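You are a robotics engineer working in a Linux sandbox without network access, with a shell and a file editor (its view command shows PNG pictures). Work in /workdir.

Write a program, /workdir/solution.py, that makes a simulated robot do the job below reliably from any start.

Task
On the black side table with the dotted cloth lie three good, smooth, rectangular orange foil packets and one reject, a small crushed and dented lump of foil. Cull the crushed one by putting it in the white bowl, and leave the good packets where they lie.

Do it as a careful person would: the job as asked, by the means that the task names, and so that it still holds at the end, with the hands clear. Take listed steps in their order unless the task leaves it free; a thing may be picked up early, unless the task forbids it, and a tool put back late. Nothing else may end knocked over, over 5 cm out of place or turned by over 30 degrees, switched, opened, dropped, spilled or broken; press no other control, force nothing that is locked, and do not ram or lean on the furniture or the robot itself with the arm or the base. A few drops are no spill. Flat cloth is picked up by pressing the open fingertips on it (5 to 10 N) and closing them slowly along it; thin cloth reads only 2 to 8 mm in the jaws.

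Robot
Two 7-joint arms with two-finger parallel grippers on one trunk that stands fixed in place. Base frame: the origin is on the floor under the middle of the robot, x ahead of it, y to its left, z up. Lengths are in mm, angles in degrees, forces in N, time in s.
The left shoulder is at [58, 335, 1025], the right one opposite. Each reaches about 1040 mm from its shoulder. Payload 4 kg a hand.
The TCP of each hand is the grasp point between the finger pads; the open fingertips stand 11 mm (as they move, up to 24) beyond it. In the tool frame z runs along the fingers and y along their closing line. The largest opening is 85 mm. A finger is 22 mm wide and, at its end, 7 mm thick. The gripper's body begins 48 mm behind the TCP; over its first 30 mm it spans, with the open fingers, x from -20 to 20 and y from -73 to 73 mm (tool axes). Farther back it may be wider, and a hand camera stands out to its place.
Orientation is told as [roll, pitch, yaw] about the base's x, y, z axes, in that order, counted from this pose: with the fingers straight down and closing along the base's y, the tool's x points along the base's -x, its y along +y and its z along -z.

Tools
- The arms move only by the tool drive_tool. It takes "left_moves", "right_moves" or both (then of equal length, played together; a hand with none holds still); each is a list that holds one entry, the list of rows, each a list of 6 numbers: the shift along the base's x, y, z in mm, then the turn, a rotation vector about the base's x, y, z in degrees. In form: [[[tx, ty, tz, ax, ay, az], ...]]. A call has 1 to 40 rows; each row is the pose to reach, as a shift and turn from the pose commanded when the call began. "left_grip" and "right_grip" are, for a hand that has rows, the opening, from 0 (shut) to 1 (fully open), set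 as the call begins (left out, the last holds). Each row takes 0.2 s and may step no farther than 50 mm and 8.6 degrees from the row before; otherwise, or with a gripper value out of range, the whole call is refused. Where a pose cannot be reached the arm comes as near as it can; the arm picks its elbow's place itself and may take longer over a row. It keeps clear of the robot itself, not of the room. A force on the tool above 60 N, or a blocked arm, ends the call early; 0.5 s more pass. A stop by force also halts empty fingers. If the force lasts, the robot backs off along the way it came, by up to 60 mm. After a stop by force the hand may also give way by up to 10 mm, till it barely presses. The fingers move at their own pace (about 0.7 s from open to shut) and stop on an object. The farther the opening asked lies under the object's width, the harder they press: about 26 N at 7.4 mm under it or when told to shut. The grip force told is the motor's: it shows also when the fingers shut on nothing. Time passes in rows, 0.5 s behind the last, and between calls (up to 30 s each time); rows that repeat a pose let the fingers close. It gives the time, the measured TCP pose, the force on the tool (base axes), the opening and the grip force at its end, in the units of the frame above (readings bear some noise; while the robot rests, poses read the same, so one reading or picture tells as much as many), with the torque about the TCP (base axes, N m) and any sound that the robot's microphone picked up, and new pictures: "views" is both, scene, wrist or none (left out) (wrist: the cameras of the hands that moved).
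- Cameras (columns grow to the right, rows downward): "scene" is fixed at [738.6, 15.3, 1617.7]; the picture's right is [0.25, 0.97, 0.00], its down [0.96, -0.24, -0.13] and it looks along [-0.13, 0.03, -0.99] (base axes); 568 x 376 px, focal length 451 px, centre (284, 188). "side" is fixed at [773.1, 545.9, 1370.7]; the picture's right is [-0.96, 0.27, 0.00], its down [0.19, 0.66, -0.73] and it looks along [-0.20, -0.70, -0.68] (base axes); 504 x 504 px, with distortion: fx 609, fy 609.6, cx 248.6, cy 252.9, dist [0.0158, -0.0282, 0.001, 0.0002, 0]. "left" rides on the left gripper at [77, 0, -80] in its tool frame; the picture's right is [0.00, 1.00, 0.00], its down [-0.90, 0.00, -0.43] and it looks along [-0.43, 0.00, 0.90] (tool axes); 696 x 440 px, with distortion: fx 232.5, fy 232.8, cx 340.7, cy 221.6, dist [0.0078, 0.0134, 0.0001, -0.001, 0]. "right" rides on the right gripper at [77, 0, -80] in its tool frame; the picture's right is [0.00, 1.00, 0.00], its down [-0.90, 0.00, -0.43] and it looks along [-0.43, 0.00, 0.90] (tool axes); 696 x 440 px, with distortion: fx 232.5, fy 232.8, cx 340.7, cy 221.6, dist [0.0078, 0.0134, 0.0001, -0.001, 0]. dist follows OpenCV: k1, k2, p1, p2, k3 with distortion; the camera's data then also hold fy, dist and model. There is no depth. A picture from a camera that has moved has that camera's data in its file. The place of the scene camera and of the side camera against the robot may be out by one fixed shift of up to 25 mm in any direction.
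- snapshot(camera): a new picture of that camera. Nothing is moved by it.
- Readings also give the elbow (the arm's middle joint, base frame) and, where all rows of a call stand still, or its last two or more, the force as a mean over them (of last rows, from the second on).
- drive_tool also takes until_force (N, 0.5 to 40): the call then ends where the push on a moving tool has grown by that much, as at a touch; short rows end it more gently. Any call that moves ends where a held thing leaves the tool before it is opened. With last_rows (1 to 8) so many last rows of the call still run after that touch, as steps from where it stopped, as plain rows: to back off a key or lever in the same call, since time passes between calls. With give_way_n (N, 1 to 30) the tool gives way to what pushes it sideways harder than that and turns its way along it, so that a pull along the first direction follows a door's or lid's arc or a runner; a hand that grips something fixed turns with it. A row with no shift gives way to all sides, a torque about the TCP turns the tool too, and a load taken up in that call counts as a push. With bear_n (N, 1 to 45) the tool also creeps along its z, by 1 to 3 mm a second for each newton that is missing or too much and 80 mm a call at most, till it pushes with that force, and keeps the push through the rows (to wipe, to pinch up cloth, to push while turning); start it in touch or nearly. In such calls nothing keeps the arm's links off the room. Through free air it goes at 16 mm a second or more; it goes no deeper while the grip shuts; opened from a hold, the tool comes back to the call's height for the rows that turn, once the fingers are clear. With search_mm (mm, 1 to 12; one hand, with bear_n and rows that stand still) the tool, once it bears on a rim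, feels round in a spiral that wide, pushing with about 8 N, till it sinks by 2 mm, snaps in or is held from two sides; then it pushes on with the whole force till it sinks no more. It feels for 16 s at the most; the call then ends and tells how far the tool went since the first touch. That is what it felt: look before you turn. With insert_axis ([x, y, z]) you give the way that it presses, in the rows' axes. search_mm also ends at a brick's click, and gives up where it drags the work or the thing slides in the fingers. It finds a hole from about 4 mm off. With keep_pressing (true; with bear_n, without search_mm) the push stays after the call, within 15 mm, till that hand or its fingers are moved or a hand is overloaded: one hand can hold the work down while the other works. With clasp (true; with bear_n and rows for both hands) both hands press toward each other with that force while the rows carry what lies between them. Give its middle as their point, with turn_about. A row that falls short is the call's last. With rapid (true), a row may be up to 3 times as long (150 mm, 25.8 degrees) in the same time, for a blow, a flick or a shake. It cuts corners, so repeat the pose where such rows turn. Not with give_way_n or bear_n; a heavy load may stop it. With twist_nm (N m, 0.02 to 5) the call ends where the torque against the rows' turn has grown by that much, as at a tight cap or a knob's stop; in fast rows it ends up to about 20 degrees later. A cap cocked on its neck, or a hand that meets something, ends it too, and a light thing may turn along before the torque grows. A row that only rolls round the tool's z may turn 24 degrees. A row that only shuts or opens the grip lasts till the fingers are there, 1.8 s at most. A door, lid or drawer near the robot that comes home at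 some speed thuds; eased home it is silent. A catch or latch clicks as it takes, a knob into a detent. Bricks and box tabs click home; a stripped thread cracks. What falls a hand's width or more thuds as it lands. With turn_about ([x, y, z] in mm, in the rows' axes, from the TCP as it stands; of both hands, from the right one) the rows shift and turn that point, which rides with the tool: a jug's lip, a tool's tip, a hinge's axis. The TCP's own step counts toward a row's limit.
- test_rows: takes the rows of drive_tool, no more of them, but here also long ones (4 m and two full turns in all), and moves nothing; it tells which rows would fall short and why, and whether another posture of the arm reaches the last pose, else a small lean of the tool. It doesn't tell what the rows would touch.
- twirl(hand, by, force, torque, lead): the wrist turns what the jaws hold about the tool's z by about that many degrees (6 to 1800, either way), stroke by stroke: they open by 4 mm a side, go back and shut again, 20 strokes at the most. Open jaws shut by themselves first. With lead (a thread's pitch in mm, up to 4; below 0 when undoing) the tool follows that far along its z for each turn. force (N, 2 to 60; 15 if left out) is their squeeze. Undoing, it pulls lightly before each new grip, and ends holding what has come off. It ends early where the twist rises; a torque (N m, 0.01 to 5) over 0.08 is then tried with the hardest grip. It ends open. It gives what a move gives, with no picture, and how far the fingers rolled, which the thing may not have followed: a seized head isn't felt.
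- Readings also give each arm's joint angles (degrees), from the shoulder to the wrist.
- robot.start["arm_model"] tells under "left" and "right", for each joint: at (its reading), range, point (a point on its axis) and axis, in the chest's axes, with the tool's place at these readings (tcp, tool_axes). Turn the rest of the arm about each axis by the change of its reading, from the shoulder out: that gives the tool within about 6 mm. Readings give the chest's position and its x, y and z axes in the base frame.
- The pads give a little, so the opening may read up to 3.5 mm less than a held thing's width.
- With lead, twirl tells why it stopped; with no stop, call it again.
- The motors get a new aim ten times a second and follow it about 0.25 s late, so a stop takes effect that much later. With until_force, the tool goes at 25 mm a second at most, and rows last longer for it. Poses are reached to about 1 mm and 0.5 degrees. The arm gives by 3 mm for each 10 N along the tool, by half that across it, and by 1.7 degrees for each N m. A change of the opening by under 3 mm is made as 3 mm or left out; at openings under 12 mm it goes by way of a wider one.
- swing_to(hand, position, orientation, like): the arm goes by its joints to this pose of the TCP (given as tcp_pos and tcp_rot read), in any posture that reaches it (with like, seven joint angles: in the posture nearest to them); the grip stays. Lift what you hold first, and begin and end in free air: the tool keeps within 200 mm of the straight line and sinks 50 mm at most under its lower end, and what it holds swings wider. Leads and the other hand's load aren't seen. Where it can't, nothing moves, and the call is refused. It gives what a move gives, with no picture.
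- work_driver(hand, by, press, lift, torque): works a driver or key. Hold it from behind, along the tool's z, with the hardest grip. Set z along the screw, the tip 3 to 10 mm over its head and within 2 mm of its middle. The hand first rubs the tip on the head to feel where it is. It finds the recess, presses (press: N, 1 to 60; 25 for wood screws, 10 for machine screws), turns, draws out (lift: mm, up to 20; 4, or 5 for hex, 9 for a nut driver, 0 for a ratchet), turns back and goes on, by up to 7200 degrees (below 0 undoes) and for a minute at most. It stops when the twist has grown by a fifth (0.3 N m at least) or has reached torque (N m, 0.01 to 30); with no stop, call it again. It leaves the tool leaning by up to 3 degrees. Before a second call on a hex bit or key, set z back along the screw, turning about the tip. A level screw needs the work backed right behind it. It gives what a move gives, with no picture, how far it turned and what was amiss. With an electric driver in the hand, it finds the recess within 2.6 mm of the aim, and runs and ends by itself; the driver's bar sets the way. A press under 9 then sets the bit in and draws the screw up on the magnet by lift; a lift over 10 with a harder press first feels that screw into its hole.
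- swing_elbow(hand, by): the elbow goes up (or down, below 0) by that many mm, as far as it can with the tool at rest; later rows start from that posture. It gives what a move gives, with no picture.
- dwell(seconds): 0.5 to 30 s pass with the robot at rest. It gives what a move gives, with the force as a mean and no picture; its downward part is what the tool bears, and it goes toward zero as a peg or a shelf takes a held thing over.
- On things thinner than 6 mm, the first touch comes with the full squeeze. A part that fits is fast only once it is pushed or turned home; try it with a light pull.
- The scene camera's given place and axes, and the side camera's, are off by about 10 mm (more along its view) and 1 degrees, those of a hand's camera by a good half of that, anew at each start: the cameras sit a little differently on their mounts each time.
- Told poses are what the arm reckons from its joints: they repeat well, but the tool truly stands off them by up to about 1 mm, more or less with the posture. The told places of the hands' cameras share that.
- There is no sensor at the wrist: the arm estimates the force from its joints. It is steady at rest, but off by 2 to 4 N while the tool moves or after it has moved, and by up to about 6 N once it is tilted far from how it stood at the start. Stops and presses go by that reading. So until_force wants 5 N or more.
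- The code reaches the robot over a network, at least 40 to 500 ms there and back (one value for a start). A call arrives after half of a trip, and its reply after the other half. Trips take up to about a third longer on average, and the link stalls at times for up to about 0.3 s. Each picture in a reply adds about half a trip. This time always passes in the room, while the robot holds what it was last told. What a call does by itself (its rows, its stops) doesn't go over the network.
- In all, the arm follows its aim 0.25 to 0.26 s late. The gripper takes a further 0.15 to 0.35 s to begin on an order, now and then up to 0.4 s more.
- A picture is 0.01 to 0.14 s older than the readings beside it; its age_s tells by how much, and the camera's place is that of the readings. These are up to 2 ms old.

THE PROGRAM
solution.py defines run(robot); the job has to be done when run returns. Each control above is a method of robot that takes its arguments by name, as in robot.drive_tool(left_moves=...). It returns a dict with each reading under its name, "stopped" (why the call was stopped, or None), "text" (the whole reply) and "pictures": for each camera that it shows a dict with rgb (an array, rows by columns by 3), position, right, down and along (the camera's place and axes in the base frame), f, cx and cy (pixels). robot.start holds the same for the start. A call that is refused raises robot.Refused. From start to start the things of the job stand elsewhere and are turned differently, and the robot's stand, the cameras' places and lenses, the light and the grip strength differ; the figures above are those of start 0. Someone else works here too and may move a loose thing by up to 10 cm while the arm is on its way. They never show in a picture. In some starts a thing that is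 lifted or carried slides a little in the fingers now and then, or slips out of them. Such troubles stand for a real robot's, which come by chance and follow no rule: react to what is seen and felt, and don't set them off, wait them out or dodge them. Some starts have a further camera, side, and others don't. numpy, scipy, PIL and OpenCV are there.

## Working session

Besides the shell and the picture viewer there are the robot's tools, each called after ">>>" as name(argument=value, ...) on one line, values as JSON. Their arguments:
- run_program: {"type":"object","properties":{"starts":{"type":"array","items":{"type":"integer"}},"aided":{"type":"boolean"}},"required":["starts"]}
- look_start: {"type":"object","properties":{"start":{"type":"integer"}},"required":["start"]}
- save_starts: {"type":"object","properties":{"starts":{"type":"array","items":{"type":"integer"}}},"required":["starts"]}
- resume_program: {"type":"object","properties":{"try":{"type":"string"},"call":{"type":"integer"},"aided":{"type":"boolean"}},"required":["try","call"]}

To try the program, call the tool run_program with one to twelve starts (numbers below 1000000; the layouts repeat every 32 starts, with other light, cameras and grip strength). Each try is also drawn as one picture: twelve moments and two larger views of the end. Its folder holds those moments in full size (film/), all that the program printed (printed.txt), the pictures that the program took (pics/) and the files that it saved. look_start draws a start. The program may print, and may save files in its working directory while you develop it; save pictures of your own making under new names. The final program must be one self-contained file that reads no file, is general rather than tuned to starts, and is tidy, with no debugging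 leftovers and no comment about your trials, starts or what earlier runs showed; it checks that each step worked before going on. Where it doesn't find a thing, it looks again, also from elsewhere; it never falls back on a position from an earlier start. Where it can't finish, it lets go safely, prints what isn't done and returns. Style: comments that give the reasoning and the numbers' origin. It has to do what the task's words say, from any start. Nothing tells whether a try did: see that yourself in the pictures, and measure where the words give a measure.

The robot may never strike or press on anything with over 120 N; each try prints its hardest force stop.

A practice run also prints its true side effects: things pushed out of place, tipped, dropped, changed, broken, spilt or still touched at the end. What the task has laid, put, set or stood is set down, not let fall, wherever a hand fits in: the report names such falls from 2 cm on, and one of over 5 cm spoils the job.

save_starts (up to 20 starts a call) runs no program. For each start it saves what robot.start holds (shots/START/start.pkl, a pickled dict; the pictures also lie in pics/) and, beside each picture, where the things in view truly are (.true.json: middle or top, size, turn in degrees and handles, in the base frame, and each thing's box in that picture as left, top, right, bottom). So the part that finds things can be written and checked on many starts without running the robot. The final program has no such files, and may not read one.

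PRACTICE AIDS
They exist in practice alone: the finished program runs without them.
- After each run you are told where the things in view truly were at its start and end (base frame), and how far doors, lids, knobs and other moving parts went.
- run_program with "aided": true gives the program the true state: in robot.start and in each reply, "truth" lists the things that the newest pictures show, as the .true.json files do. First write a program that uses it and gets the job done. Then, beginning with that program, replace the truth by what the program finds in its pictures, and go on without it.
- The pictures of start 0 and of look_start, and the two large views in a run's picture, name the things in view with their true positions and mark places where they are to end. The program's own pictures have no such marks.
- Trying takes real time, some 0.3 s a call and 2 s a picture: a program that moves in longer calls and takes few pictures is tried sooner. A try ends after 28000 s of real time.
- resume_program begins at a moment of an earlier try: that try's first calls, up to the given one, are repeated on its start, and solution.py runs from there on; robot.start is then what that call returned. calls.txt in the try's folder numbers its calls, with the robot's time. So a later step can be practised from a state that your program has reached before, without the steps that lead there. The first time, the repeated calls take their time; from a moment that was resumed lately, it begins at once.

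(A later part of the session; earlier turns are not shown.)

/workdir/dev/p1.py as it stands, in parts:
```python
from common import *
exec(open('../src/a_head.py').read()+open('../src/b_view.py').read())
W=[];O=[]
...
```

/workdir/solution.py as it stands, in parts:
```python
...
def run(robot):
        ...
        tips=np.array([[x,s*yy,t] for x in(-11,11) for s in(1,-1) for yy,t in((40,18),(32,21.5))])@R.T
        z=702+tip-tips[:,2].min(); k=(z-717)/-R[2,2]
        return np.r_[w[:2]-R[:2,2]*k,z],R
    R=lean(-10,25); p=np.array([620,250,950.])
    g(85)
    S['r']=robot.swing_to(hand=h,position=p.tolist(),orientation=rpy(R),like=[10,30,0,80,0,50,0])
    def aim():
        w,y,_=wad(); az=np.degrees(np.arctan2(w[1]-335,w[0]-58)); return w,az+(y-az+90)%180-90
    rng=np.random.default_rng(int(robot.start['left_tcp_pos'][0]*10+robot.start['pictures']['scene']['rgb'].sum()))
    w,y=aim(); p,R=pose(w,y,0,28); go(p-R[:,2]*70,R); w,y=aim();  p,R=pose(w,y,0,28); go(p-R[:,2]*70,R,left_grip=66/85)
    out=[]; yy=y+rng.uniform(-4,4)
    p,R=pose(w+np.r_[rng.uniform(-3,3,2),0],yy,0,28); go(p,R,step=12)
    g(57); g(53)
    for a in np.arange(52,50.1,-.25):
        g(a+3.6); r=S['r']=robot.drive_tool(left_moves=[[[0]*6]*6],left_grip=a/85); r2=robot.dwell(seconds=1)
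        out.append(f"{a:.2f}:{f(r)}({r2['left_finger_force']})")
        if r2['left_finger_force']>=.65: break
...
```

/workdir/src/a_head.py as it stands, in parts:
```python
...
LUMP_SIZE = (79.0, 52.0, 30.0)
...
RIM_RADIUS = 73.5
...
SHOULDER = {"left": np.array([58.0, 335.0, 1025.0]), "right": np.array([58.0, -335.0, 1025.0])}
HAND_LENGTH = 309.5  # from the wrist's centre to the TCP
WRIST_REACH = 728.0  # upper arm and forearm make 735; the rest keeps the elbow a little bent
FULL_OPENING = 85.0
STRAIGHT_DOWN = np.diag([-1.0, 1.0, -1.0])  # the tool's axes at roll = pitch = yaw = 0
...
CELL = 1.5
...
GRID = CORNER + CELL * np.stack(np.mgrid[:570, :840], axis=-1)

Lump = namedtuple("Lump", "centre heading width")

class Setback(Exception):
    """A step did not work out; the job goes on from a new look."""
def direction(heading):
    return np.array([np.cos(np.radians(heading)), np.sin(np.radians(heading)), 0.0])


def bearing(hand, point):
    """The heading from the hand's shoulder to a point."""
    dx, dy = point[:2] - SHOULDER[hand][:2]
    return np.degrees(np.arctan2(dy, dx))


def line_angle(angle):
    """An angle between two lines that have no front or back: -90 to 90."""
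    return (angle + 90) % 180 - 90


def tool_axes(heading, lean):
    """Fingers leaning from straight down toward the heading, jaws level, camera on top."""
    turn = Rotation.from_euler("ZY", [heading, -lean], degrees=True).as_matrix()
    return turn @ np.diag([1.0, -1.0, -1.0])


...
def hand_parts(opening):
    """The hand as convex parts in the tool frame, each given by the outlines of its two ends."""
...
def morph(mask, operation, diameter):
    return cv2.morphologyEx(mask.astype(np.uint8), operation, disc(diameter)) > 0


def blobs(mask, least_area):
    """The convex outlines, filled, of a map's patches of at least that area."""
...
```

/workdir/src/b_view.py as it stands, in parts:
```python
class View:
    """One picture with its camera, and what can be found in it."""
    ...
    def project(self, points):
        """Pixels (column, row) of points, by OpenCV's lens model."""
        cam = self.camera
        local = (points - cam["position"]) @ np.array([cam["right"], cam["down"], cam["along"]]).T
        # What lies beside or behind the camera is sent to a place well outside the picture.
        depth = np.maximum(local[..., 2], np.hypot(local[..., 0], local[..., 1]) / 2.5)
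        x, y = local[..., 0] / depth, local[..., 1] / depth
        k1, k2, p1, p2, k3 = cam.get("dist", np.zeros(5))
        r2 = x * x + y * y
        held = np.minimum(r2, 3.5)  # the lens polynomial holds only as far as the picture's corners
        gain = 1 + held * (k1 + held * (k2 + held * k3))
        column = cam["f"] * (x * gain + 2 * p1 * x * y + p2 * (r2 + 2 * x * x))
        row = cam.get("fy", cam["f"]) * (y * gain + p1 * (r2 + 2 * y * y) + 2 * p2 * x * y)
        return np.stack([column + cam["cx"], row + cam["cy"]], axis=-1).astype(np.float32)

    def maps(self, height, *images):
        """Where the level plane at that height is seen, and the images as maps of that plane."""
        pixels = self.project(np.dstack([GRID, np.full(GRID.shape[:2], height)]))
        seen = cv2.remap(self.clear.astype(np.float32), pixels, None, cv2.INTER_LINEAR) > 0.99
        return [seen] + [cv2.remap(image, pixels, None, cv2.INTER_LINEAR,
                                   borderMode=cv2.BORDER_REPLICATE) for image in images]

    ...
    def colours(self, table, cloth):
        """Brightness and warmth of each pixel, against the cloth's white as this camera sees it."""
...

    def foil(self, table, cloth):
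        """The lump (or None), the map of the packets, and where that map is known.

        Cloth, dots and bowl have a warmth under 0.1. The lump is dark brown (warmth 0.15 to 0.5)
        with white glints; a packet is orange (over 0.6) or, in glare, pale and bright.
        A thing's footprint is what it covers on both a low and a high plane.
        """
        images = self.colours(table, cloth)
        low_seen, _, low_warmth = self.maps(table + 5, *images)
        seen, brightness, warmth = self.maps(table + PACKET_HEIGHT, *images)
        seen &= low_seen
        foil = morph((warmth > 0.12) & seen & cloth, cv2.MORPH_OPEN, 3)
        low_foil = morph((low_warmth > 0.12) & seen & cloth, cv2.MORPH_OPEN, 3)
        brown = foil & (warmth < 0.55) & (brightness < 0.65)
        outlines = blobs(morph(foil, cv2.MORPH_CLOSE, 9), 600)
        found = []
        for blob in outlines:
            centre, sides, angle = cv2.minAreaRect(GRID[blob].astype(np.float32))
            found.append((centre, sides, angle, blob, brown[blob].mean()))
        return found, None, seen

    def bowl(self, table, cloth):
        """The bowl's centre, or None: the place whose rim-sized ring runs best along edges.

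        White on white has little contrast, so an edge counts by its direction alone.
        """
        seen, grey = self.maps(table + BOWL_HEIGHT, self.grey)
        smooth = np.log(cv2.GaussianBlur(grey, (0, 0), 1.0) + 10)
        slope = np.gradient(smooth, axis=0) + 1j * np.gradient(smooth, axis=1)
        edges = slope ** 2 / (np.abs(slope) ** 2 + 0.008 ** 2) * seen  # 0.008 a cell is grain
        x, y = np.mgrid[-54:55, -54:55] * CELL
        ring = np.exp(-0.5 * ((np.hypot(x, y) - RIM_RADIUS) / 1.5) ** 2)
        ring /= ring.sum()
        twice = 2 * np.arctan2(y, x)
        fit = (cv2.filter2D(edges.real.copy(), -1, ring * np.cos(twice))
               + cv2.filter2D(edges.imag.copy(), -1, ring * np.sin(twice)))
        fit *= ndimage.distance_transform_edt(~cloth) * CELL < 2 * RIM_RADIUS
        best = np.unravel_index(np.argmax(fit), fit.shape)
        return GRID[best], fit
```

```bash
cd /workdir/src; python3 - <<'EOF'
s=open('b_view.py').read()
a=s.index("    def foil"); b=s.index("    def bowl")
s=s[:a]+'''    def foil(self, table, cloth):
        """The lump (or None), the map of the packets, and where that map is known.

        Cloth, dots and bowl have a warmth under 0.1. The lump is dark brown (warmth 0.15 to 0.5)
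        with white glints; a packet is orange (over 0.6) or, in glare, pale and bright.
        """
        images = self.colours(table, cloth)
        seen, brightness, warmth = self.maps(table + 15, *images)
        warm = morph((warmth > 0.12) & seen, cv2.MORPH_OPEN, 3)
        brown = warm & (warmth < 0.55) & (brightness < 0.65)
        packets, lumps = np.zeros_like(warm), []
        for patch in blobs(morph(warm & cloth, cv2.MORPH_CLOSE, 9), 600):
            if brown[patch].mean() > 0.45 and sides(patch)[0] < 105:
                lumps.append(patch)
                continue
            # A lump that touches a packet is what is left when the packet's orange is taken out.
            orange = blobs(morph(patch & warm & ~brown, cv2.MORPH_OPEN, 9), 1500)
            packet = np.any(orange, axis=0) if orange else np.zeros_like(patch)
            rest = patch & warm & ~morph(packet, cv2.MORPH_DILATE, 6)
            lumps += blobs(morph(morph(rest, cv2.MORPH_CLOSE, 9), cv2.MORPH_OPEN, 15), 1200)
            packets |= packet
        best = None
        for patch in lumps:
            length, width, heading = sides(patch)
            around = morph(patch, cv2.MORPH_DILATE, 15) & ~patch
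            # Brown floor that shows at the cloth's edge is told by more brown all along one side.
            if (45 < length < 105 and width > 24 and brown[patch].mean() > 0.45
                    and brown[around].mean() < 0.25 and (best is None or patch.sum() > best[0])):
                centre = np.r_[GRID[patch].mean(axis=0), table + LUMP_SIZE[2] / 2]
                best = patch.sum(), Lump(centre, heading, seen[around].mean() > 0.9), length, width
        return best, packets, seen

'''+s[b:]
s=s.replace('''        fit *= ndimage.distance_transform_edt(~cloth) * CELL < 2 * RIM_RADIUS
        best = np.unravel_index(np.argmax(fit), fit.shape)
        return GRID[best], fit
''','''        fit /= np.maximum(cv2.filter2D(seen.astype(float), -1, ring), 0.55)  # for hidden stretches
        fit *= ndimage.distance_transform_edt(~cloth) * CELL < 2 * RIM_RADIUS
        best = np.unravel_index(np.argmax(fit), fit.shape)
        return GRID[best], fit
''')
open('b_view.py','w').write(s)
s=open('a_head.py').read()
s=s.replace('Lump = namedtuple("Lump", "centre heading width")','''Pose = namedtuple("Pose", "position heading lean")
Lump = namedtuple("Lump", "centre heading whole")  # whole: none of its outline was hidden''')
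s+='''def sides(patch):
    """Length, width and long side's heading of the smallest oblong round a patch of the map."""
    _, (first, second), angle = cv2.minAreaRect(GRID[patch].astype(np.float32))
    return (first, second, angle) if first >= second else (second, first, angle + 90)


'''
open('a_head.py','w').write(s)
EOF
cat > c_arm.py <<'EOF'
def overreach(hand, pose):
    """By how much a pose lies beyond the arm's reach; below 0 it is within it."""
    wrist = pose.position - HAND_LENGTH * tool_axes(pose.heading, pose.lean)[:, 2]
    return np.linalg.norm(wrist - SHOULDER[hand]) - WRIST_REACH


def within_reach(hand, pose):
    """A pose in free air, drawn back toward the shoulder as far as the reach demands."""
    back = max(overreach(hand, pose), 0.0) * direction(bearing(hand, pose.position))
    return pose._replace(position=pose.position - back)


def at_height(pose, z):
    return pose._replace(position=np.r_[pose.position[:2], z])


class Arm:
    """One arm with its jaws and its camera."""

    def __init__(self, robot, hand):
        self.robot, self.hand = robot, hand
        self.camera_shift = np.zeros(3)  # the camera's true place less the told one, in tool axes
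        self.note(robot.start)

    def note(self, reply):
        self.position = np.array(reply[f"{self.hand}_tcp_pos"])
        turn = Rotation.from_euler("xyz", reply[f"{self.hand}_tcp_rot"], degrees=True)
        self.axes = turn.as_matrix() @ STRAIGHT_DOWN
        self.opening = reply[f"{self.hand}_opening"]
        self.squeeze = reply[f"{self.hand}_finger_force"]
        return reply.get("stopped")

    @property
    def pose(self):
        heading = np.degrees(np.arctan2(self.axes[0, 1], -self.axes[1, 1]))
        lean = np.degrees(np.arctan2(self.axes[:, 2] @ direction(heading), -self.axes[2, 2]))
        return Pose(self.position, heading, lean)

    def drive(self, rows, opening=None, **options):
        """One call of drive_tool; tells why it was stopped, if it was."""
        options[f"{self.hand}_moves"] = [[[float(value) for value in row] for row in rows]]
        if opening is not None:
            options[f"{self.hand}_grip"] = float(min(opening / FULL_OPENING, 1.0))
        return self.note(self.robot.drive_tool(**options))

    def set_jaws(self, opening):
        return self.drive(np.zeros((4, 6)), opening)

    def go(self, goal, step=30.0, **options):
        """Go straight to a pose, by `step` mm a row at most, and check that it is reached."""
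        goal = within_reach(self.hand, goal)
        for _ in range(3):
            start = self.pose
            changes = [np.subtract(end, begin) for begin, end in zip(start, goal)]
            # 5 degrees each of heading and lean stay under the 8.6 that a row may turn.
            count = int(max(np.linalg.norm(changes[0]) / step, *np.abs(changes[1:]) / 5)) + 1
            path = [within_reach(self.hand, Pose(*[a + share * b for a, b in zip(start, changes)]))
                    for share in np.arange(1, count + 1) / count] + [goal, goal]
            for first in range(0, len(path), 20):
                rows = [np.r_[pose.position - self.position, self.turn_to(pose)]
                        for pose in path[first:first + 20]]
                stopped = self.drive(rows, **options)
                if stopped:
                    raise Setback(stopped)
            if (np.linalg.norm(goal.position - self.position) < 2
                    and np.linalg.norm(self.turn_to(goal)) < 1):
                return
        raise Setback(f"the {self.hand} hand does not get to its pose")

    def turn_to(self, pose):
        turn = tool_axes(pose.heading, pose.lean) @ self.axes.T
        return Rotation.from_matrix(turn).as_rotvec(degrees=True)

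    def shift(self, by):
        """Move the hand as it stands, whatever its posture."""
        count = int(np.linalg.norm(by) / 30) + 1
        self.drive([np.r_[by * (row + 1) / count, 0, 0, 0] for row in range(count)])

    def stand_aside(self):
        """Out to its own shoulder's side and back, clear of the other arm and of the table."""
        side = np.sign(SHOULDER[self.hand][1])
        x, y, z = self.position
        goal = np.array([min(x, 500), side * max(side * y, 380), max(z, 1000)])
        if np.linalg.norm(goal - self.position) > 20:
            self.shift(goal - self.position)

    def get_ready(self):
        """Swing to elbow up and camera on top, from where the wrist can turn far either way."""
        side = np.sign(SHOULDER[self.hand][1])
        ready = Pose(np.array([600.0, side * 250, 1000.0]), -side * 10, 25.0)
        turn = Rotation.from_matrix(tool_axes(ready.heading, ready.lean) @ STRAIGHT_DOWN)
        self.set_jaws(FULL_OPENING)
        stopped = self.note(self.robot.swing_to(
            hand=self.hand, position=ready.position.tolist(),
            orientation=turn.as_euler("xyz", degrees=True).tolist(),
            like=[10, 30, 0, 80, 0, 50, 0]))
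        if stopped:
            raise Setback(stopped)

    def view(self, load=()):
        """A new picture, with the fingers and any load (in the tool frame) marked as blind."""
        picture = dict(self.robot.snapshot(camera=self.hand)["pictures"][self.hand])
        picture["position"] = picture["position"] + self.axes @ self.camera_shift
        parts = hand_parts(self.opening)[:-1] + list(load)
        return View(picture, [self.position + part @ self.axes.T for part in parts])


EOF
cat > z_collect.py <<'EOF'
def run(robot):
    import pickle
    th={t['name']:t for t in robot.start['truth']}
    w=np.array(th['crumpled foil wad']['centre']); b=np.array(th['rag bowl']['centre']); yaw=th['crumpled foil wad']['yaw']
    hand='left' if w[1]>60 else 'right'
    arms={h:Arm(robot,h) for h in SHOULDER}
    for a in arms.values(): a.stand_aside()
    arm=arms[hand]; arm.get_ready(); log=[]
    def shot(tag):
        r=robot.snapshot(camera=hand); log.append((tag,hand,r['pictures'][hand],arm.position,arm.axes,arm.opening,r['truth']))
    mid=(w+b)/2; hd=bearing(hand,mid)
    for s in(1,-1):
        p=mid-110*direction(hd)+s*45*direction(hd+90); p[2]=930
        P=within_reach(hand,Pose(mid-110*direction(hd),hd,25.)); p=np.r_[P.position[:2],930]+s*45*direction(hd+90)
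        arm.go(Pose(p,hd,25.)); shot('survey')
    hd=bearing(hand,w); hd+=np.clip(line_angle(yaw-hd),-50,50)
    for lean in range(15,50,5):
        P=Pose(w+[0,0,62]-direction(hd)*5,hd,lean)
        if overreach(hand,P)<0: break
    arm.go(at_height(P,850),opening=72); arm.go(P); shot('hover')
    arm.go(at_height(P,850)); hd=bearing(hand,b)
    for lean in range(15,60,5):
        P=Pose(np.r_[b[:2],815]-direction(hd)*5,hd,lean)
        if overreach(hand,P)<0: break
    arm.go(at_height(P,850),opening=52); arm.go(P); shot('over')
    pickle.dump(log,open('log.pkl','wb'))
EOF
cat a_head.py b_view.py c_arm.py z_collect.py > ../solution.py
```

```text
(no output)
```

>>> run_program(starts=[1,9,18,20,8,38,7,21], aided=true)

```text
start 1: the program ran to its end; ended at 30 s after 15 calls; force stops 0; side effects: none; picture: runs/032_start1/film.png
truly, at the start (base frame, mm): crumpled foil wad middle [887.0, -38.0, 717.0], turned 95.0 degrees; rag bowl middle [746.0, -220.0, 736.0], turned 49.0 degrees
truly, at the end (base frame, mm): crumpled foil wad middle [887.0, -38.0, 717.0], turned 95.0 degrees; rag bowl middle [746.0, -220.0, 736.0], turned 49.0 degrees; gold foil packet middle [1000.0, -60.0, 713.0], turned -90.0 degrees; gold foil packet middle [800.0, 170.0, 713.0], turned 0.0 degrees

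start 9: the program ran to its end; ended at 29 s after 14 calls; force stops 0; side effects: none; picture: runs/032_start9/film.png
truly, at the start (base frame, mm): crumpled foil wad middle [766.0, 158.0, 717.0], turned -113.0 degrees; rag bowl middle [934.0, -156.0, 736.0], turned 75.0 degrees
truly, at the end (base frame, mm): crumpled foil wad middle [766.0, 158.0, 717.0], turned -113.0 degrees; rag bowl middle [934.0, -156.0, 736.0], turned 75.0 degrees; gold foil packet middle [961.0, 50.0, 713.0], turned -90.0 degrees; gold foil packet middle [961.0, 250.0, 713.0], turned -70.0 degrees

start 18: the program ran to its end; ended at 35 s after 15 calls; force stops 0; side effects: none; picture: runs/032_start18/film.png
truly, at the start (base frame, mm): crumpled foil wad middle [838.0, 185.0, 717.0], turned 105.0 degrees; rag bowl middle [842.0, -175.0, 736.0], turned 155.0 degrees
truly, at the end (base frame, mm): crumpled foil wad middle [838.0, 185.0, 717.0], turned 105.0 degrees; rag bowl middle [842.0, -175.0, 736.0], turned 155.0 degrees; gold foil packet middle [1004.0, 50.0, 713.0], turned -90.0 degrees

start 20: the program ran to its end; ended at 35 s after 15 calls; force stops 0; side effects: none; picture: runs/032_start20/film.png
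truly, at the start (base frame, mm): crumpled foil wad middle [745.0, -110.0, 717.0], turned -90.0 degrees; rag bowl middle [930.0, -143.0, 736.0], turned -156.0 degrees; gold foil packet middle [761.0, 280.0, 714.0], turned 0.0 degrees
truly, at the end (base frame, mm): crumpled foil wad middle [745.0, -110.0, 717.0], turned -90.0 degrees; rag bowl middle [930.0, -143.0, 736.0], turned -156.0 degrees; gold foil packet middle [961.0, 50.0, 713.0], turned -90.0 degrees; gold foil packet middle [761.0, 280.0, 714.0], turned 0.0 degrees; gold foil packet middle [961.0, 250.0, 713.0], turned -70.0 degrees

start 8: the program ran to its end; ended at 29 s after 15 calls; force stops 0; side effects: none; picture: runs/032_start8/film.png
truly, at the start (base frame, mm): crumpled foil wad middle [919.0, 185.0, 717.0], turned -32.0 degrees; rag bowl middle [898.0, -4.0, 736.0], turned -14.0 degrees
truly, at the end (base frame, mm): crumpled foil wad middle [919.0, 185.0, 717.0], turned -32.0 degrees; rag bowl middle [898.0, -4.0, 736.0], turned -14.0 degrees; gold foil packet middle [1127.0, 50.0, 713.0], turned -90.0 degrees; gold foil packet middle [927.0, 280.0, 713.0], turned 0.0 degrees; gold foil packet middle [1127.0, 250.0, 713.0], turned -70.0 degrees

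start 38: the program ran to its end; ended at 37 s after 15 calls; force stops 0; side effects: none; picture: runs/032_start38/film.png
truly, at the start (base frame, mm): crumpled foil wad middle [689.0, 296.0, 717.0], turned 174.0 degrees; rag bowl middle [866.0, -31.0, 736.0], turned -119.0 degrees; gold foil packet middle [750.0, 390.0, 713.0], turned 0.0 degrees
truly, at the end (base frame, mm): crumpled foil wad middle [689.0, 296.0, 717.0], turned 174.0 degrees; rag bowl middle [866.0, -31.0, 736.0], turned -119.0 degrees; gold foil packet middle [950.0, 160.0, 713.0], turned -90.0 degrees; gold foil packet middle [950.0, 360.0, 713.0], turned -70.0 degrees; gold foil packet middle [750.0, 390.0, 713.0], turned 0.0 degrees

start 7: the program ran to its end; ended at 29 s after 15 calls; force stops 0; side effects: none; picture: runs/032_start7/film.png
truly, at the start (base frame, mm): crumpled foil wad middle [777.0, 262.0, 717.0], turned -157.0 degrees; rag bowl middle [777.0, -56.0, 736.0], turned 141.0 degrees
truly, at the end (base frame, mm): crumpled foil wad middle [777.0, 262.0, 717.0], turned -157.0 degrees; rag bowl middle [777.0, -56.0, 736.0], turned 141.0 degrees; gold foil packet middle [950.0, 139.0, 713.0], turned -90.0 degrees; gold foil packet middle [750.0, 369.0, 713.0], turned 0.0 degrees; gold foil packet middle [950.0, 339.0, 713.0], turned -70.0 degrees

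start 21: the program ran to its end; ended at 36 s after 14 calls; force stops 0; side effects: none; picture: runs/032_start21/film.png
truly, at the start (base frame, mm): crumpled foil wad middle [736.0, 347.0, 717.0], turned 86.0 degrees; rag bowl middle [889.0, -4.0, 736.0], turned 151.0 degrees
truly, at the end (base frame, mm): crumpled foil wad middle [736.0, 347.0, 717.0], turned 86.0 degrees; rag bowl middle [889.0, -4.0, 736.0], turned 151.0 degrees; gold foil packet middle [1000.0, 209.0, 713.0], turned -90.0 degrees; gold foil packet middle [1000.0, 409.0, 713.0], turned -70.0 degrees
```

```bash
cd /workdir && ls . src dev && cat src/a_head.py src/b_view.py
```

```text
.:
dev
pics
runs
shots
solution.py
src
start0

dev:
a.png
common.py
explore1.py
head.py
ls.py
m_left_0.png
m_left_16.png
m_scene_0.png
m_scene_16.png
m_side_0.png
mont.py
p1.py
p2.py
reach.py
reach2.py
t1.py
t2.py
t3.py
tile.py

src:
a_head.py
b_view.py
c_arm.py
z_collect.py
"""Cull the crushed foil lump: put it into the white bowl and leave the good packets alone.

The scene camera gives a rough first look. A hand camera then measures the table, the lump, the
packets and the bowl, and looks again before each approach, since things may be moved or dropped.
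Lengths are in mm, angles in degrees, forces in N, and places in the robot's base frame.
"""
from collections import namedtuple
from itertools import product

import cv2
import numpy as np
from scipy import ndimage
from scipy.spatial.transform import Rotation

# The things of the job, measured with the hand camera and the fingertips.
LUMP_SIZE = (79.0, 52.0, 30.0)
PACKET_HEIGHT = 23.0
BOWL_HEIGHT = 68.0
RIM_RADIUS = 73.5
# (radius, height) of the bowl as seen from above: floor, inner wall, rim, and the drop outside.
BOWL_PROFILE = np.array([(0, 8), (33, 8), (42, 16), (52, 25), (58, 33), (62, 41), (66.5, 51),
                         (70, 61), (72, 68), (76, 68), (76.1, 0)])
# A side table's usual height. It serves for the first rough look only; the true one is measured.
USUAL_TABLE_HEIGHT = 700.0

# The robot, from its description and its arm model.
SHOULDER = {"left": np.array([58.0, 335.0, 1025.0]), "right": np.array([58.0, -335.0, 1025.0])}
HAND_LENGTH = 309.5  # from the wrist's centre to the TCP
WRIST_REACH = 728.0  # upper arm and forearm make 735; the rest keeps the elbow a little bent
FULL_OPENING = 85.0
STRAIGHT_DOWN = np.diag([-1.0, 1.0, -1.0])  # the tool's axes at roll = pitch = yaw = 0
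UP = np.array([0.0, 0.0, 1.0])

# Pictures are redrawn as maps from above, over all that the arms reach in front of the robot.
CELL = 1.5
CORNER = np.array([400.0, -600.0])
GRID = CORNER + CELL * np.stack(np.mgrid[:570, :840], axis=-1)

Pose = namedtuple("Pose", "position heading lean")
Lump = namedtuple("Lump", "centre heading whole")  # whole: none of its outline was hidden


class Setback(Exception):
    """A step did not work out; the job goes on from a new look."""


def direction(heading):
    return np.array([np.cos(np.radians(heading)), np.sin(np.radians(heading)), 0.0])


def bearing(hand, point):
    """The heading from the hand's shoulder to a point."""
    dx, dy = point[:2] - SHOULDER[hand][:2]
    return np.degrees(np.arctan2(dy, dx))


def line_angle(angle):
    """An angle between two lines that have no front or back: -90 to 90."""
    return (angle + 90) % 180 - 90


def tool_axes(heading, lean):
    """Fingers leaning from straight down toward the heading, jaws level, camera on top."""
    turn = Rotation.from_euler("ZY", [heading, -lean], degrees=True).as_matrix()
    return turn @ np.diag([1.0, -1.0, -1.0])


def tip_length(opening):
    """How far the fingertips stand beyond the TCP: they swing forward on 57.5 mm links."""
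    return np.sqrt(57.5 ** 2 - (opening / 2 - 5.7) ** 2) - 33


def hand_parts(opening):
    """The hand as convex parts in the tool frame, each given by the outlines of its two ends."""
    def oblong(half_x, y0, y1, z):
        return [(half_x, y0, z), (half_x, y1, z), (-half_x, y1, z), (-half_x, y0, z)]

    def ring(radius, z):
        return [radius * direction(angle) + z * UP for angle in range(0, 360, 30)]

    face, tip = opening / 2, tip_length(opening)
    finger = [(oblong(11, face, face + 7.5, tip), oblong(11, face, face + 7.5, tip - 38)),
              (oblong(13, face + 3, face + 7.5, tip - 4), oblong(13, face, face + 31, tip - 47)),
              (oblong(19.5, face + 1, face + 13, tip - 40), oblong(19.5, 7, 19, -78)),
              (oblong(12, face + 19, face + 31, tip - 47), oblong(12, 55, 73, -85))]
    parts = [np.array(part) * (1, side, 1) for part in finger for side in (1, -1)]
    return parts + [np.array(part) for part in [(ring(38, -63), ring(38, -130)),
                                                (ring(47, -130), ring(47, -HAND_LENGTH))]]


def disc(diameter):
    """A round patch of map cells."""
    cells = 2 * round(diameter / CELL / 2) + 1
    return cv2.getStructuringElement(cv2.MORPH_ELLIPSE, (cells, cells))


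def morph(mask, operation, diameter):
    return cv2.morphologyEx(mask.astype(np.uint8), operation, disc(diameter)) > 0


def blobs(mask, least_area):
    """The convex outlines, filled, of a map's patches of at least that area."""
    outlines, _ = cv2.findContours(mask.astype(np.uint8), cv2.RETR_EXTERNAL,
                                   cv2.CHAIN_APPROX_SIMPLE)
    return [cv2.fillConvexPoly(np.zeros(mask.shape, np.uint8), cv2.convexHull(outline), 1) > 0
            for outline in outlines if cv2.contourArea(outline) * CELL ** 2 >= least_area]


def sides(patch):
    """Length, width and long side's heading of the smallest oblong round a patch of the map."""
    _, (first, second), angle = cv2.minAreaRect(GRID[patch].astype(np.float32))
    return (first, second, angle) if first >= second else (second, first, angle + 90)


class View:
    """One picture with its camera, and what can be found in it."""

    def __init__(self, picture, hidden_by=()):
        self.camera = picture
        self.rgb = picture["rgb"].astype(np.float32)
        self.grey = self.rgb.mean(axis=2)
        blind = np.zeros(self.grey.shape, np.uint8)
        for part in hidden_by:
            outline = np.round(self.project(part.reshape(-1, 3))).astype(np.int32)
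            cv2.fillConvexPoly(blind, cv2.convexHull(outline), 1)
        self.clear = cv2.dilate(blind, np.ones((7, 7), np.uint8)) == 0

    def project(self, points):
        """Pixels (column, row) of points, by OpenCV's lens model."""
        cam = self.camera
        local = (points - cam["position"]) @ np.array([cam["right"], cam["down"], cam["along"]]).T
        # What lies beside or behind the camera is sent to a place well outside the picture.
        depth = np.maximum(local[..., 2], np.hypot(local[..., 0], local[..., 1]) / 2.5)
        x, y = local[..., 0] / depth, local[..., 1] / depth
        k1, k2, p1, p2, k3 = cam.get("dist", np.zeros(5))
        r2 = x * x + y * y
        held = np.minimum(r2, 3.5)  # the lens polynomial holds only as far as the picture's corners
        gain = 1 + held * (k1 + held * (k2 + held * k3))
        column = cam["f"] * (x * gain + 2 * p1 * x * y + p2 * (r2 + 2 * x * x))
        row = cam.get("fy", cam["f"]) * (y * gain + p1 * (r2 + 2 * y * y) + 2 * p2 * x * y)
        return np.stack([column + cam["cx"], row + cam["cy"]], axis=-1).astype(np.float32)

    def maps(self, height, *images):
        """Where the level plane at that height is seen, and the images as maps of that plane."""
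        pixels = self.project(np.dstack([GRID, np.full(GRID.shape[:2], height)]))
        seen = cv2.remap(self.clear.astype(np.float32), pixels, None, cv2.INTER_LINEAR) > 0.99
        return [seen] + [cv2.remap(image, pixels, None, cv2.INTER_LINEAR,
                                   borderMode=cv2.BORDER_REPLICATE) for image in images]

    def cloth(self, table):
        """The map of the dotted cloth: the outline of the largest crowd of dark dots."""
        seen, grey = self.maps(table, self.grey)
        ground = cv2.morphologyEx(grey, cv2.MORPH_CLOSE, disc(18))  # the dots are 10 by 15 mm
        dark = (grey < 0.84 * ground) & (ground > 0.45 * np.percentile(self.grey, 97)) & seen
        _, labels, stats, _ = cv2.connectedComponentsWithStats(dark.astype(np.uint8))
        area, span = stats[:, 4] * CELL ** 2, stats[:, 2:4].max(axis=1) * CELL
        dots = ((area > 35) & (area < 220) & (span < 24))[labels]
        # The dots stand 25 mm apart, so they merge into a sheet; stray specks elsewhere do not.
        sheet = morph(dots, cv2.MORPH_CLOSE, 36)
        sheet = ndimage.binary_propagation(morph(sheet, cv2.MORPH_OPEN, 45),
                                           mask=morph(sheet, cv2.MORPH_DILATE, 15))
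        return max(blobs(sheet, 100 * 100), key=np.sum, default=np.zeros_like(dots))

    def colours(self, table, cloth):
        """Brightness and warmth of each pixel, against the cloth's white as this camera sees it."""
        seen, rgb = self.maps(table, self.rgb)
        sample = rgb[seen & cloth]
        sample = sample[np.ptp(sample, axis=1) < 0.3 * sample.max(axis=1)]
        if len(sample) < 200:
            raise Setback("the cloth is not in view")
        grey = sample.mean(axis=1)
        balanced = cv2.GaussianBlur(self.rgb, (0, 0), 0.8) / np.median(
            sample[grey >= np.median(grey)], axis=0)
        red, blue = balanced[..., 0], balanced[..., 2]
        return balanced.mean(axis=2), (red - blue) / (red + blue + 0.1)

    def foil(self, table, cloth):
        """The lump (or None), the map of the packets, and where that map is known.

        Cloth, dots and bowl have a warmth under 0.1. The lump is dark brown (warmth 0.15 to 0.5)
        with white glints; a packet is orange (over 0.6) or, in glare, pale and bright.
        """
        images = self.colours(table, cloth)
        seen, brightness, warmth = self.maps(table + 15, *images)
        warm = morph((warmth > 0.12) & seen, cv2.MORPH_OPEN, 3)
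        brown = warm & (warmth < 0.55) & (brightness < 0.65)
        packets, lumps = np.zeros_like(warm), []
        for patch in blobs(morph(warm & cloth, cv2.MORPH_CLOSE, 9), 600):
            if brown[patch].mean() > 0.45 and sides(patch)[0] < 105:
                lumps.append(patch)
                continue
            # A lump that touches a packet is what is left when the packet's orange is taken out.
            orange = blobs(morph(patch & warm & ~brown, cv2.MORPH_OPEN, 9), 1500)
            packet = np.any(orange, axis=0) if orange else np.zeros_like(patch)
            rest = patch & warm & ~morph(packet, cv2.MORPH_DILATE, 6)
            lumps += blobs(morph(morph(rest, cv2.MORPH_CLOSE, 9), cv2.MORPH_OPEN, 15), 1200)
            packets |= packet
        best = None
        for patch in lumps:
            length, width, heading = sides(patch)
            around = morph(patch, cv2.MORPH_DILATE, 15) & ~patch
            # Brown floor that shows at the cloth's edge is told by more brown all along one side.
            if (45 < length < 105 and width > 24 and brown[patch].mean() > 0.45
                    and brown[around].mean() < 0.25 and (best is None or patch.sum() > best[0])):
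                centre = np.r_[GRID[patch].mean(axis=0), table + LUMP_SIZE[2] / 2]
                best = patch.sum(), Lump(centre, heading, seen[around].mean() > 0.9), length, width
        return best, packets, seen

    def bowl(self, table, cloth):
        """The bowl's centre, or None: the place whose rim-sized ring runs best along edges.

        White on white has little contrast, so an edge counts by its direction alone.
        """
        seen, grey = self.maps(table + BOWL_HEIGHT, self.grey)
        smooth = np.log(cv2.GaussianBlur(grey, (0, 0), 1.0) + 10)
        slope = np.gradient(smooth, axis=0) + 1j * np.gradient(smooth, axis=1)
        edges = slope ** 2 / (np.abs(slope) ** 2 + 0.008 ** 2) * seen  # 0.008 a cell is grain
        x, y = np.mgrid[-54:55, -54:55] * CELL
        ring = np.exp(-0.5 * ((np.hypot(x, y) - RIM_RADIUS) / 1.5) ** 2)
        ring /= ring.sum()
        twice = 2 * np.arctan2(y, x)
        fit = (cv2.filter2D(edges.real.copy(), -1, ring * np.cos(twice))
               + cv2.filter2D(edges.imag.copy(), -1, ring * np.sin(twice)))
        fit /= np.maximum(cv2.filter2D(seen.astype(float), -1, ring), 0.55)  # for hidden stretches
        fit *= ndimage.distance_transform_edt(~cloth) * CELL < 2 * RIM_RADIUS
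        best = np.unravel_index(np.argmax(fit), fit.shape)
        return GRID[best], fit
```

```bash
cd /workdir && cat src/c_arm.py src/z_collect.py && cat dev/t3.py dev/common.py dev/p1.py dev/reach2.py dev/tile.py
```

```text
def overreach(hand, pose):
    """By how much a pose lies beyond the arm's reach; below 0 it is within it."""
    wrist = pose.position - HAND_LENGTH * tool_axes(pose.heading, pose.lean)[:, 2]
    return np.linalg.norm(wrist - SHOULDER[hand]) - WRIST_REACH


def within_reach(hand, pose):
    """A pose in free air, drawn back toward the shoulder as far as the reach demands."""
    back = max(overreach(hand, pose), 0.0) * direction(bearing(hand, pose.position))
    return pose._replace(position=pose.position - back)


def at_height(pose, z):
    return pose._replace(position=np.r_[pose.position[:2], z])


class Arm:
    """One arm with its jaws and its camera."""

    def __init__(self, robot, hand):
        self.robot, self.hand = robot, hand
        self.camera_shift = np.zeros(3)  # the camera's true place less the told one, in tool axes
        self.note(robot.start)

    def note(self, reply):
        self.position = np.array(reply[f"{self.hand}_tcp_pos"])
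        turn = Rotation.from_euler("xyz", reply[f"{self.hand}_tcp_rot"], degrees=True)
        self.axes = turn.as_matrix() @ STRAIGHT_DOWN
        self.opening = reply[f"{self.hand}_opening"]
        self.squeeze = reply[f"{self.hand}_finger_force"]
        return reply.get("stopped")

    @property
    def pose(self):
        heading = np.degrees(np.arctan2(self.axes[0, 1], -self.axes[1, 1]))
        lean = np.degrees(np.arctan2(self.axes[:, 2] @ direction(heading), -self.axes[2, 2]))
        return Pose(self.position, heading, lean)

    def drive(self, rows, opening=None, **options):
        """One call of drive_tool; tells why it was stopped, if it was."""
        options[f"{self.hand}_moves"] = [[[float(value) for value in row] for row in rows]]
        if opening is not None:
            options[f"{self.hand}_grip"] = float(min(opening / FULL_OPENING, 1.0))
        return self.note(self.robot.drive_tool(**options))

    def set_jaws(self, opening):
        return self.drive(np.zeros((4, 6)), opening)

    def go(self, goal, step=30.0, **options):
        """Go straight to a pose, by `step` mm a row at most, and check that it is reached."""
        goal = within_reach(self.hand, goal)
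        for _ in range(3):
            start = self.pose
            changes = [np.subtract(end, begin) for begin, end in zip(start, goal)]
            # 5 degrees each of heading and lean stay under the 8.6 that a row may turn.
            count = int(max(np.linalg.norm(changes[0]) / step, *np.abs(changes[1:]) / 5)) + 1
            path = [within_reach(self.hand, Pose(*[a + share * b for a, b in zip(start, changes)]))
                    for share in np.arange(1, count + 1) / count] + [goal, goal]
            for first in range(0, len(path), 20):
                rows = [np.r_[pose.position - self.position, self.turn_to(pose)]
                        for pose in path[first:first + 20]]
                stopped = self.drive(rows, **options)
                if stopped:
                    raise Setback(stopped)
            if (np.linalg.norm(goal.position - self.position) < 2
                    and np.linalg.norm(self.turn_to(goal)) < 1):
                return
        raise Setback(f"the {self.hand} hand does not get to its pose")

    def turn_to(self, pose):
        turn = tool_axes(pose.heading, pose.lean) @ self.axes.T
        return Rotation.from_matrix(turn).as_rotvec(degrees=True)

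    def shift(self, by):
        """Move the hand as it stands, whatever its posture."""
        count = int(np.linalg.norm(by) / 30) + 1
        self.drive([np.r_[by * (row + 1) / count, 0, 0, 0] for row in range(count)])

    def stand_aside(self):
        """Out to its own shoulder's side and back, clear of the other arm and of the table."""
        side = np.sign(SHOULDER[self.hand][1])
        x, y, z = self.position
        goal = np.array([min(x, 500), side * max(side * y, 380), max(z, 1000)])
        if np.linalg.norm(goal - self.position) > 20:
            self.shift(goal - self.position)

    def get_ready(self):
        """Swing to elbow up and camera on top, from where the wrist can turn far either way."""
        side = np.sign(SHOULDER[self.hand][1])
        ready = Pose(np.array([600.0, side * 250, 1000.0]), -side * 10, 25.0)
        turn = Rotation.from_matrix(tool_axes(ready.heading, ready.lean) @ STRAIGHT_DOWN)
        self.set_jaws(FULL_OPENING)
        stopped = self.note(self.robot.swing_to(
            hand=self.hand, position=ready.position.tolist(),
            orientation=turn.as_euler("xyz", degrees=True).tolist(),
            like=[10, 30, 0, 80, 0, 50, 0]))
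        if stopped:
            raise Setback(stopped)

    def view(self, load=()):
        """A new picture, with the fingers and any load (in the tool frame) marked as blind."""
        picture = dict(self.robot.snapshot(camera=self.hand)["pictures"][self.hand])
        picture["position"] = picture["position"] + self.axes @ self.camera_shift
        parts = hand_parts(self.opening)[:-1] + list(load)
        return View(picture, [self.position + part @ self.axes.T for part in parts])


def run(robot):
    import pickle
    th={t['name']:t for t in robot.start['truth']}
    w=np.array(th['crumpled foil wad']['centre']); b=np.array(th['rag bowl']['centre']); yaw=th['crumpled foil wad']['yaw']
    hand='left' if w[1]>60 else 'right'
    arms={h:Arm(robot,h) for h in SHOULDER}
    for a in arms.values(): a.stand_aside()
    arm=arms[hand]; arm.get_ready(); log=[]
    def shot(tag):
        r=robot.snapshot(camera=hand); log.append((tag,hand,r['pictures'][hand],arm.position,arm.axes,arm.opening,r['truth']))
    mid=(w+b)/2; hd=bearing(hand,mid)
    for s in(1,-1):
        p=mid-110*direction(hd)+s*45*direction(hd+90); p[2]=930
        P=within_reach(hand,Pose(mid-110*direction(hd),hd,25.)); p=np.r_[P.position[:2],930]+s*45*direction(hd+90)
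        arm.go(Pose(p,hd,25.)); shot('survey')
    hd=bearing(hand,w); hd+=np.clip(line_angle(yaw-hd),-50,50)
    for lean in range(15,50,5):
        P=Pose(w+[0,0,62]-direction(hd)*5,hd,lean)
        if overreach(hand,P)<0: break
    arm.go(at_height(P,850),opening=72); arm.go(P); shot('hover')
    arm.go(at_height(P,850)); hd=bearing(hand,b)
    for lean in range(15,60,5):
        P=Pose(np.r_[b[:2],815]-direction(hd)*5,hd,lean)
        if overreach(hand,P)<0: break
    arm.go(at_height(P,850),opening=52); arm.go(P); shot('over')
    pickle.dump(log,open('log.pkl','wb'))
from common import *
import cv2
from t2 import project
R0=np.diag([-1.,1,-1])
rot=lambda a:Ro.from_euler('xyz',a,degrees=True).as_matrix()@R0
log=dict(pickle.load(open('../runs/003_start3/log.pkl','rb')))
def edges(w,tip=11,th=7.5):
    E=[]
    for s in(1,-1):
        a=w/2; 
        # (point from, point to, outward nudge)
        E+= [((11,s*(a+1.5),tip),(11,s*(a+th-1),tip),(0,0,1)),
             ((8,s*a,tip),(-8,s*a,tip),(0,-s*.7,.7)),
             ((-11,s*a,tip-4),(-11,s*a,tip-30),(0,-s,0)),
             ((11,s*(a+th),tip-1),(11,s*(a+th),tip-8),(0,s,0))]
    P=[];N=[]
    for a,b,n in E:
        for t in np.linspace(0,1,6): P.append(np.array(a)*(1-t)+np.array(b)*t);N.append(n)
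    return np.array(P),np.array(N,float)
def calib(r,h):
    p=r['pictures'][h];R=rot(r[h+'_tcp_rot']);t=np.array(r[h+'_tcp_pos'])
    P,N=edges(r[h+'_opening']); g=cv2.GaussianBlur(np.minimum(p['rgb'].mean(2),170).astype(np.float32),(0,0),.8)
    best=np.zeros(3)
    for span,step in((16,1.),(1.5,.25)):
        a=np.arange(-span,span+.01,step); D=best+np.stack(np.meshgrid(a,a,a,indexing='ij'),-1).reshape(-1,3)
        sc=0
        for sg in(1,-1):
            uv=project(p,t+((P+sg*.7*N)[None]-D[:,None])@R.T).astype(np.float32)
            sc=sc+sg*np.concatenate([cv2.remap(g,u,None,cv2.INTER_LINEAR) for u in np.array_split(uv,4)]).mean(1)
        best=D[np.argmax(sc)]
    return best,sc.max()
if __name__=='__main__':
  for k in('survey1','survey2','hover','down'): print(k,calib(log[k],'left'))
  d,_=calib(log['hover'],'left')
  ims=[]
  prof=np.array([(34,0),(38,4),(50,14),(60,28),(68,45),(73,60),(75,68)],float)
  for k in('survey1','hover','down','in'):
    r=log[k];p=dict(r['pictures']['left']);R=rot(r['left_tcp_rot']);t=np.array(r['left_tcp_pos']);p['position']=p['position']+R@d
    S=2;im=cv2.resize(p['rgb'][...,::-1],None,fx=S,fy=S,interpolation=cv2.INTER_CUBIC)
    def dr(P,c):
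        for u in (project(p,P)+.5)*S-.5: cv2.circle(im,(int(u[0]),int(u[1])),1,c,-1)
    if k!='in': dr(t+edges(85.2)[0]@R.T,(0,0,255))
    a=np.linspace(0,2*np.pi,70)
    for rr,z in (prof if k in('hover','down') else [(75,68),(33,8)]): dr(np.c_[940+rr*np.cos(a),-48+rr*np.sin(a),a*0+702+z],(0,160,0))
    y=np.radians(-16);dr(np.array([860,113,717])+np.c_[39.5*np.sign(np.cos(a))*abs(np.cos(a))**.5,26*np.sign(np.sin(a))*abs(np.sin(a))**.5,a*0]@np.array([[np.cos(y),np.sin(y),0],[-np.sin(y),np.cos(y),0],[0,0,1]]),(255,0,0))
    ims.append(im[:700,450:] if k!='in' else im[180:,225:1167])
  cv2.imwrite('a.png',np.vstack([np.hstack(ims[:2]),np.hstack(ims[2:])]))
import pickle, json, glob, os, numpy as np
from scipy.spatial.transform import Rotation as Ro
def load(s):
    d=pickle.load(open(f'/workdir/shots/{s}/start.pkl','rb'))
    th={}
    for f in glob.glob(f'/workdir/shots/{s}/pics/*.true.json'):
        for t in json.load(open(f))['things']: th[t['name']]=t
    return d,th
from common import *
exec(open('../src/a_head.py').read()+open('../src/b_view.py').read())
W=[];O=[]
for s in range(40):
  d,th=load(s)
  for cam in ('scene','side'):
    if cam not in d['pictures']: continue
    v=View(d['pictures'][cam]); c=v.cloth(700.)
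    if c.sum()<100: print(s,cam,'no cloth'); continue
    found,pk,seen=v.foil(700.,c); b,fit=v.bowl(700.,c)
    w=np.array(th['crumpled foil wad']['centre'][:2]); bt=np.array(th['rag bowl']['centre'][:2])
    if np.linalg.norm(b-bt)>45 or fit.max()<.65: print(s,cam,'bowl',np.round(b-bt),round(fit.max(),2))
    hit=0
    for f in found:
        e=(s,cam,int(max(f[1])),int(min(f[1])),round(float(f[4]),2))
        if np.linalg.norm(f[0]-w)<45: W.append(e);hit=1
        else: O.append(e)
    if not hit: print(s,cam,'no wad')
print(sorted(W,key=lambda e:e[4])[:6],np.percentile([e[2:4] for e in W],[0,50,100],axis=0))
print(sorted(O,key=lambda e:-e[4])[:14])
from common import *
SH={'L':np.array([58,335,1025.]),'R':np.array([58,-335,1025.])}
def need(p,hd,sh,lim=728):
    for t in range(0,80):
        z=np.array([np.cos(np.radians(hd))*np.sin(np.radians(t)),np.sin(np.radians(hd))*np.sin(np.radians(t)),-np.cos(np.radians(t))])
        if np.linalg.norm(p-309.5*z-sh)<=lim: return t
    return 99
for s in range(32):
    d,th=load(s); w=th['crumpled foil wad']; b=np.array(th['rag bowl']['centre']); o=f"{s:2d} w{w['centre'][:2]} y{w['yaw']:5.0f} b{b[:2].tolist()} "
    for h,sh in SH.items():
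        p=np.array(w['centre'])+[0,0,10]; az=np.degrees(np.arctan2(*(p-sh)[1::-1])); off=(w['yaw']-az+90)%180-90
        q=np.r_[b[:2],755]; ab=np.degrees(np.arctan2(*(q-sh)[1::-1]))
        o+=f"| {h} off{off:4.0f} pitch{need(p,az+off,sh):3d} rad{need(p,az,sh):3d} bowl{need(q,ab,sh):3d} "
    print(o.replace('.0',''))
import sys,cv2,numpy as np
out,cols,sc=sys.argv[1],int(sys.argv[2]),float(sys.argv[3])
ims=[cv2.imread(f) for f in sys.argv[4:]]
H=max(i.shape[0] for i in ims);W=max(i.shape[1] for i in ims)
L=[]
for f,i in zip(sys.argv[4:],ims):
    c=np.zeros((H,W,3),np.uint8);c[:i.shape[0],:i.shape[1]]=i
    c=cv2.resize(c,None,fx=sc,fy=sc,interpolation=cv2.INTER_AREA)
    p=f.split('/'); cv2.putText(c,(p[-3][4:]+' ' if len(p)>2 else '')+p[-1][:-4],(4,16),0,0.5,(0,200,0),2); L.append(c)
while len(L)%cols: L.append(L[0]*0)
cv2.imwrite(out,np.vstack([np.hstack(L[i:i+cols]) for i in range(0,len(L),cols)]))
```

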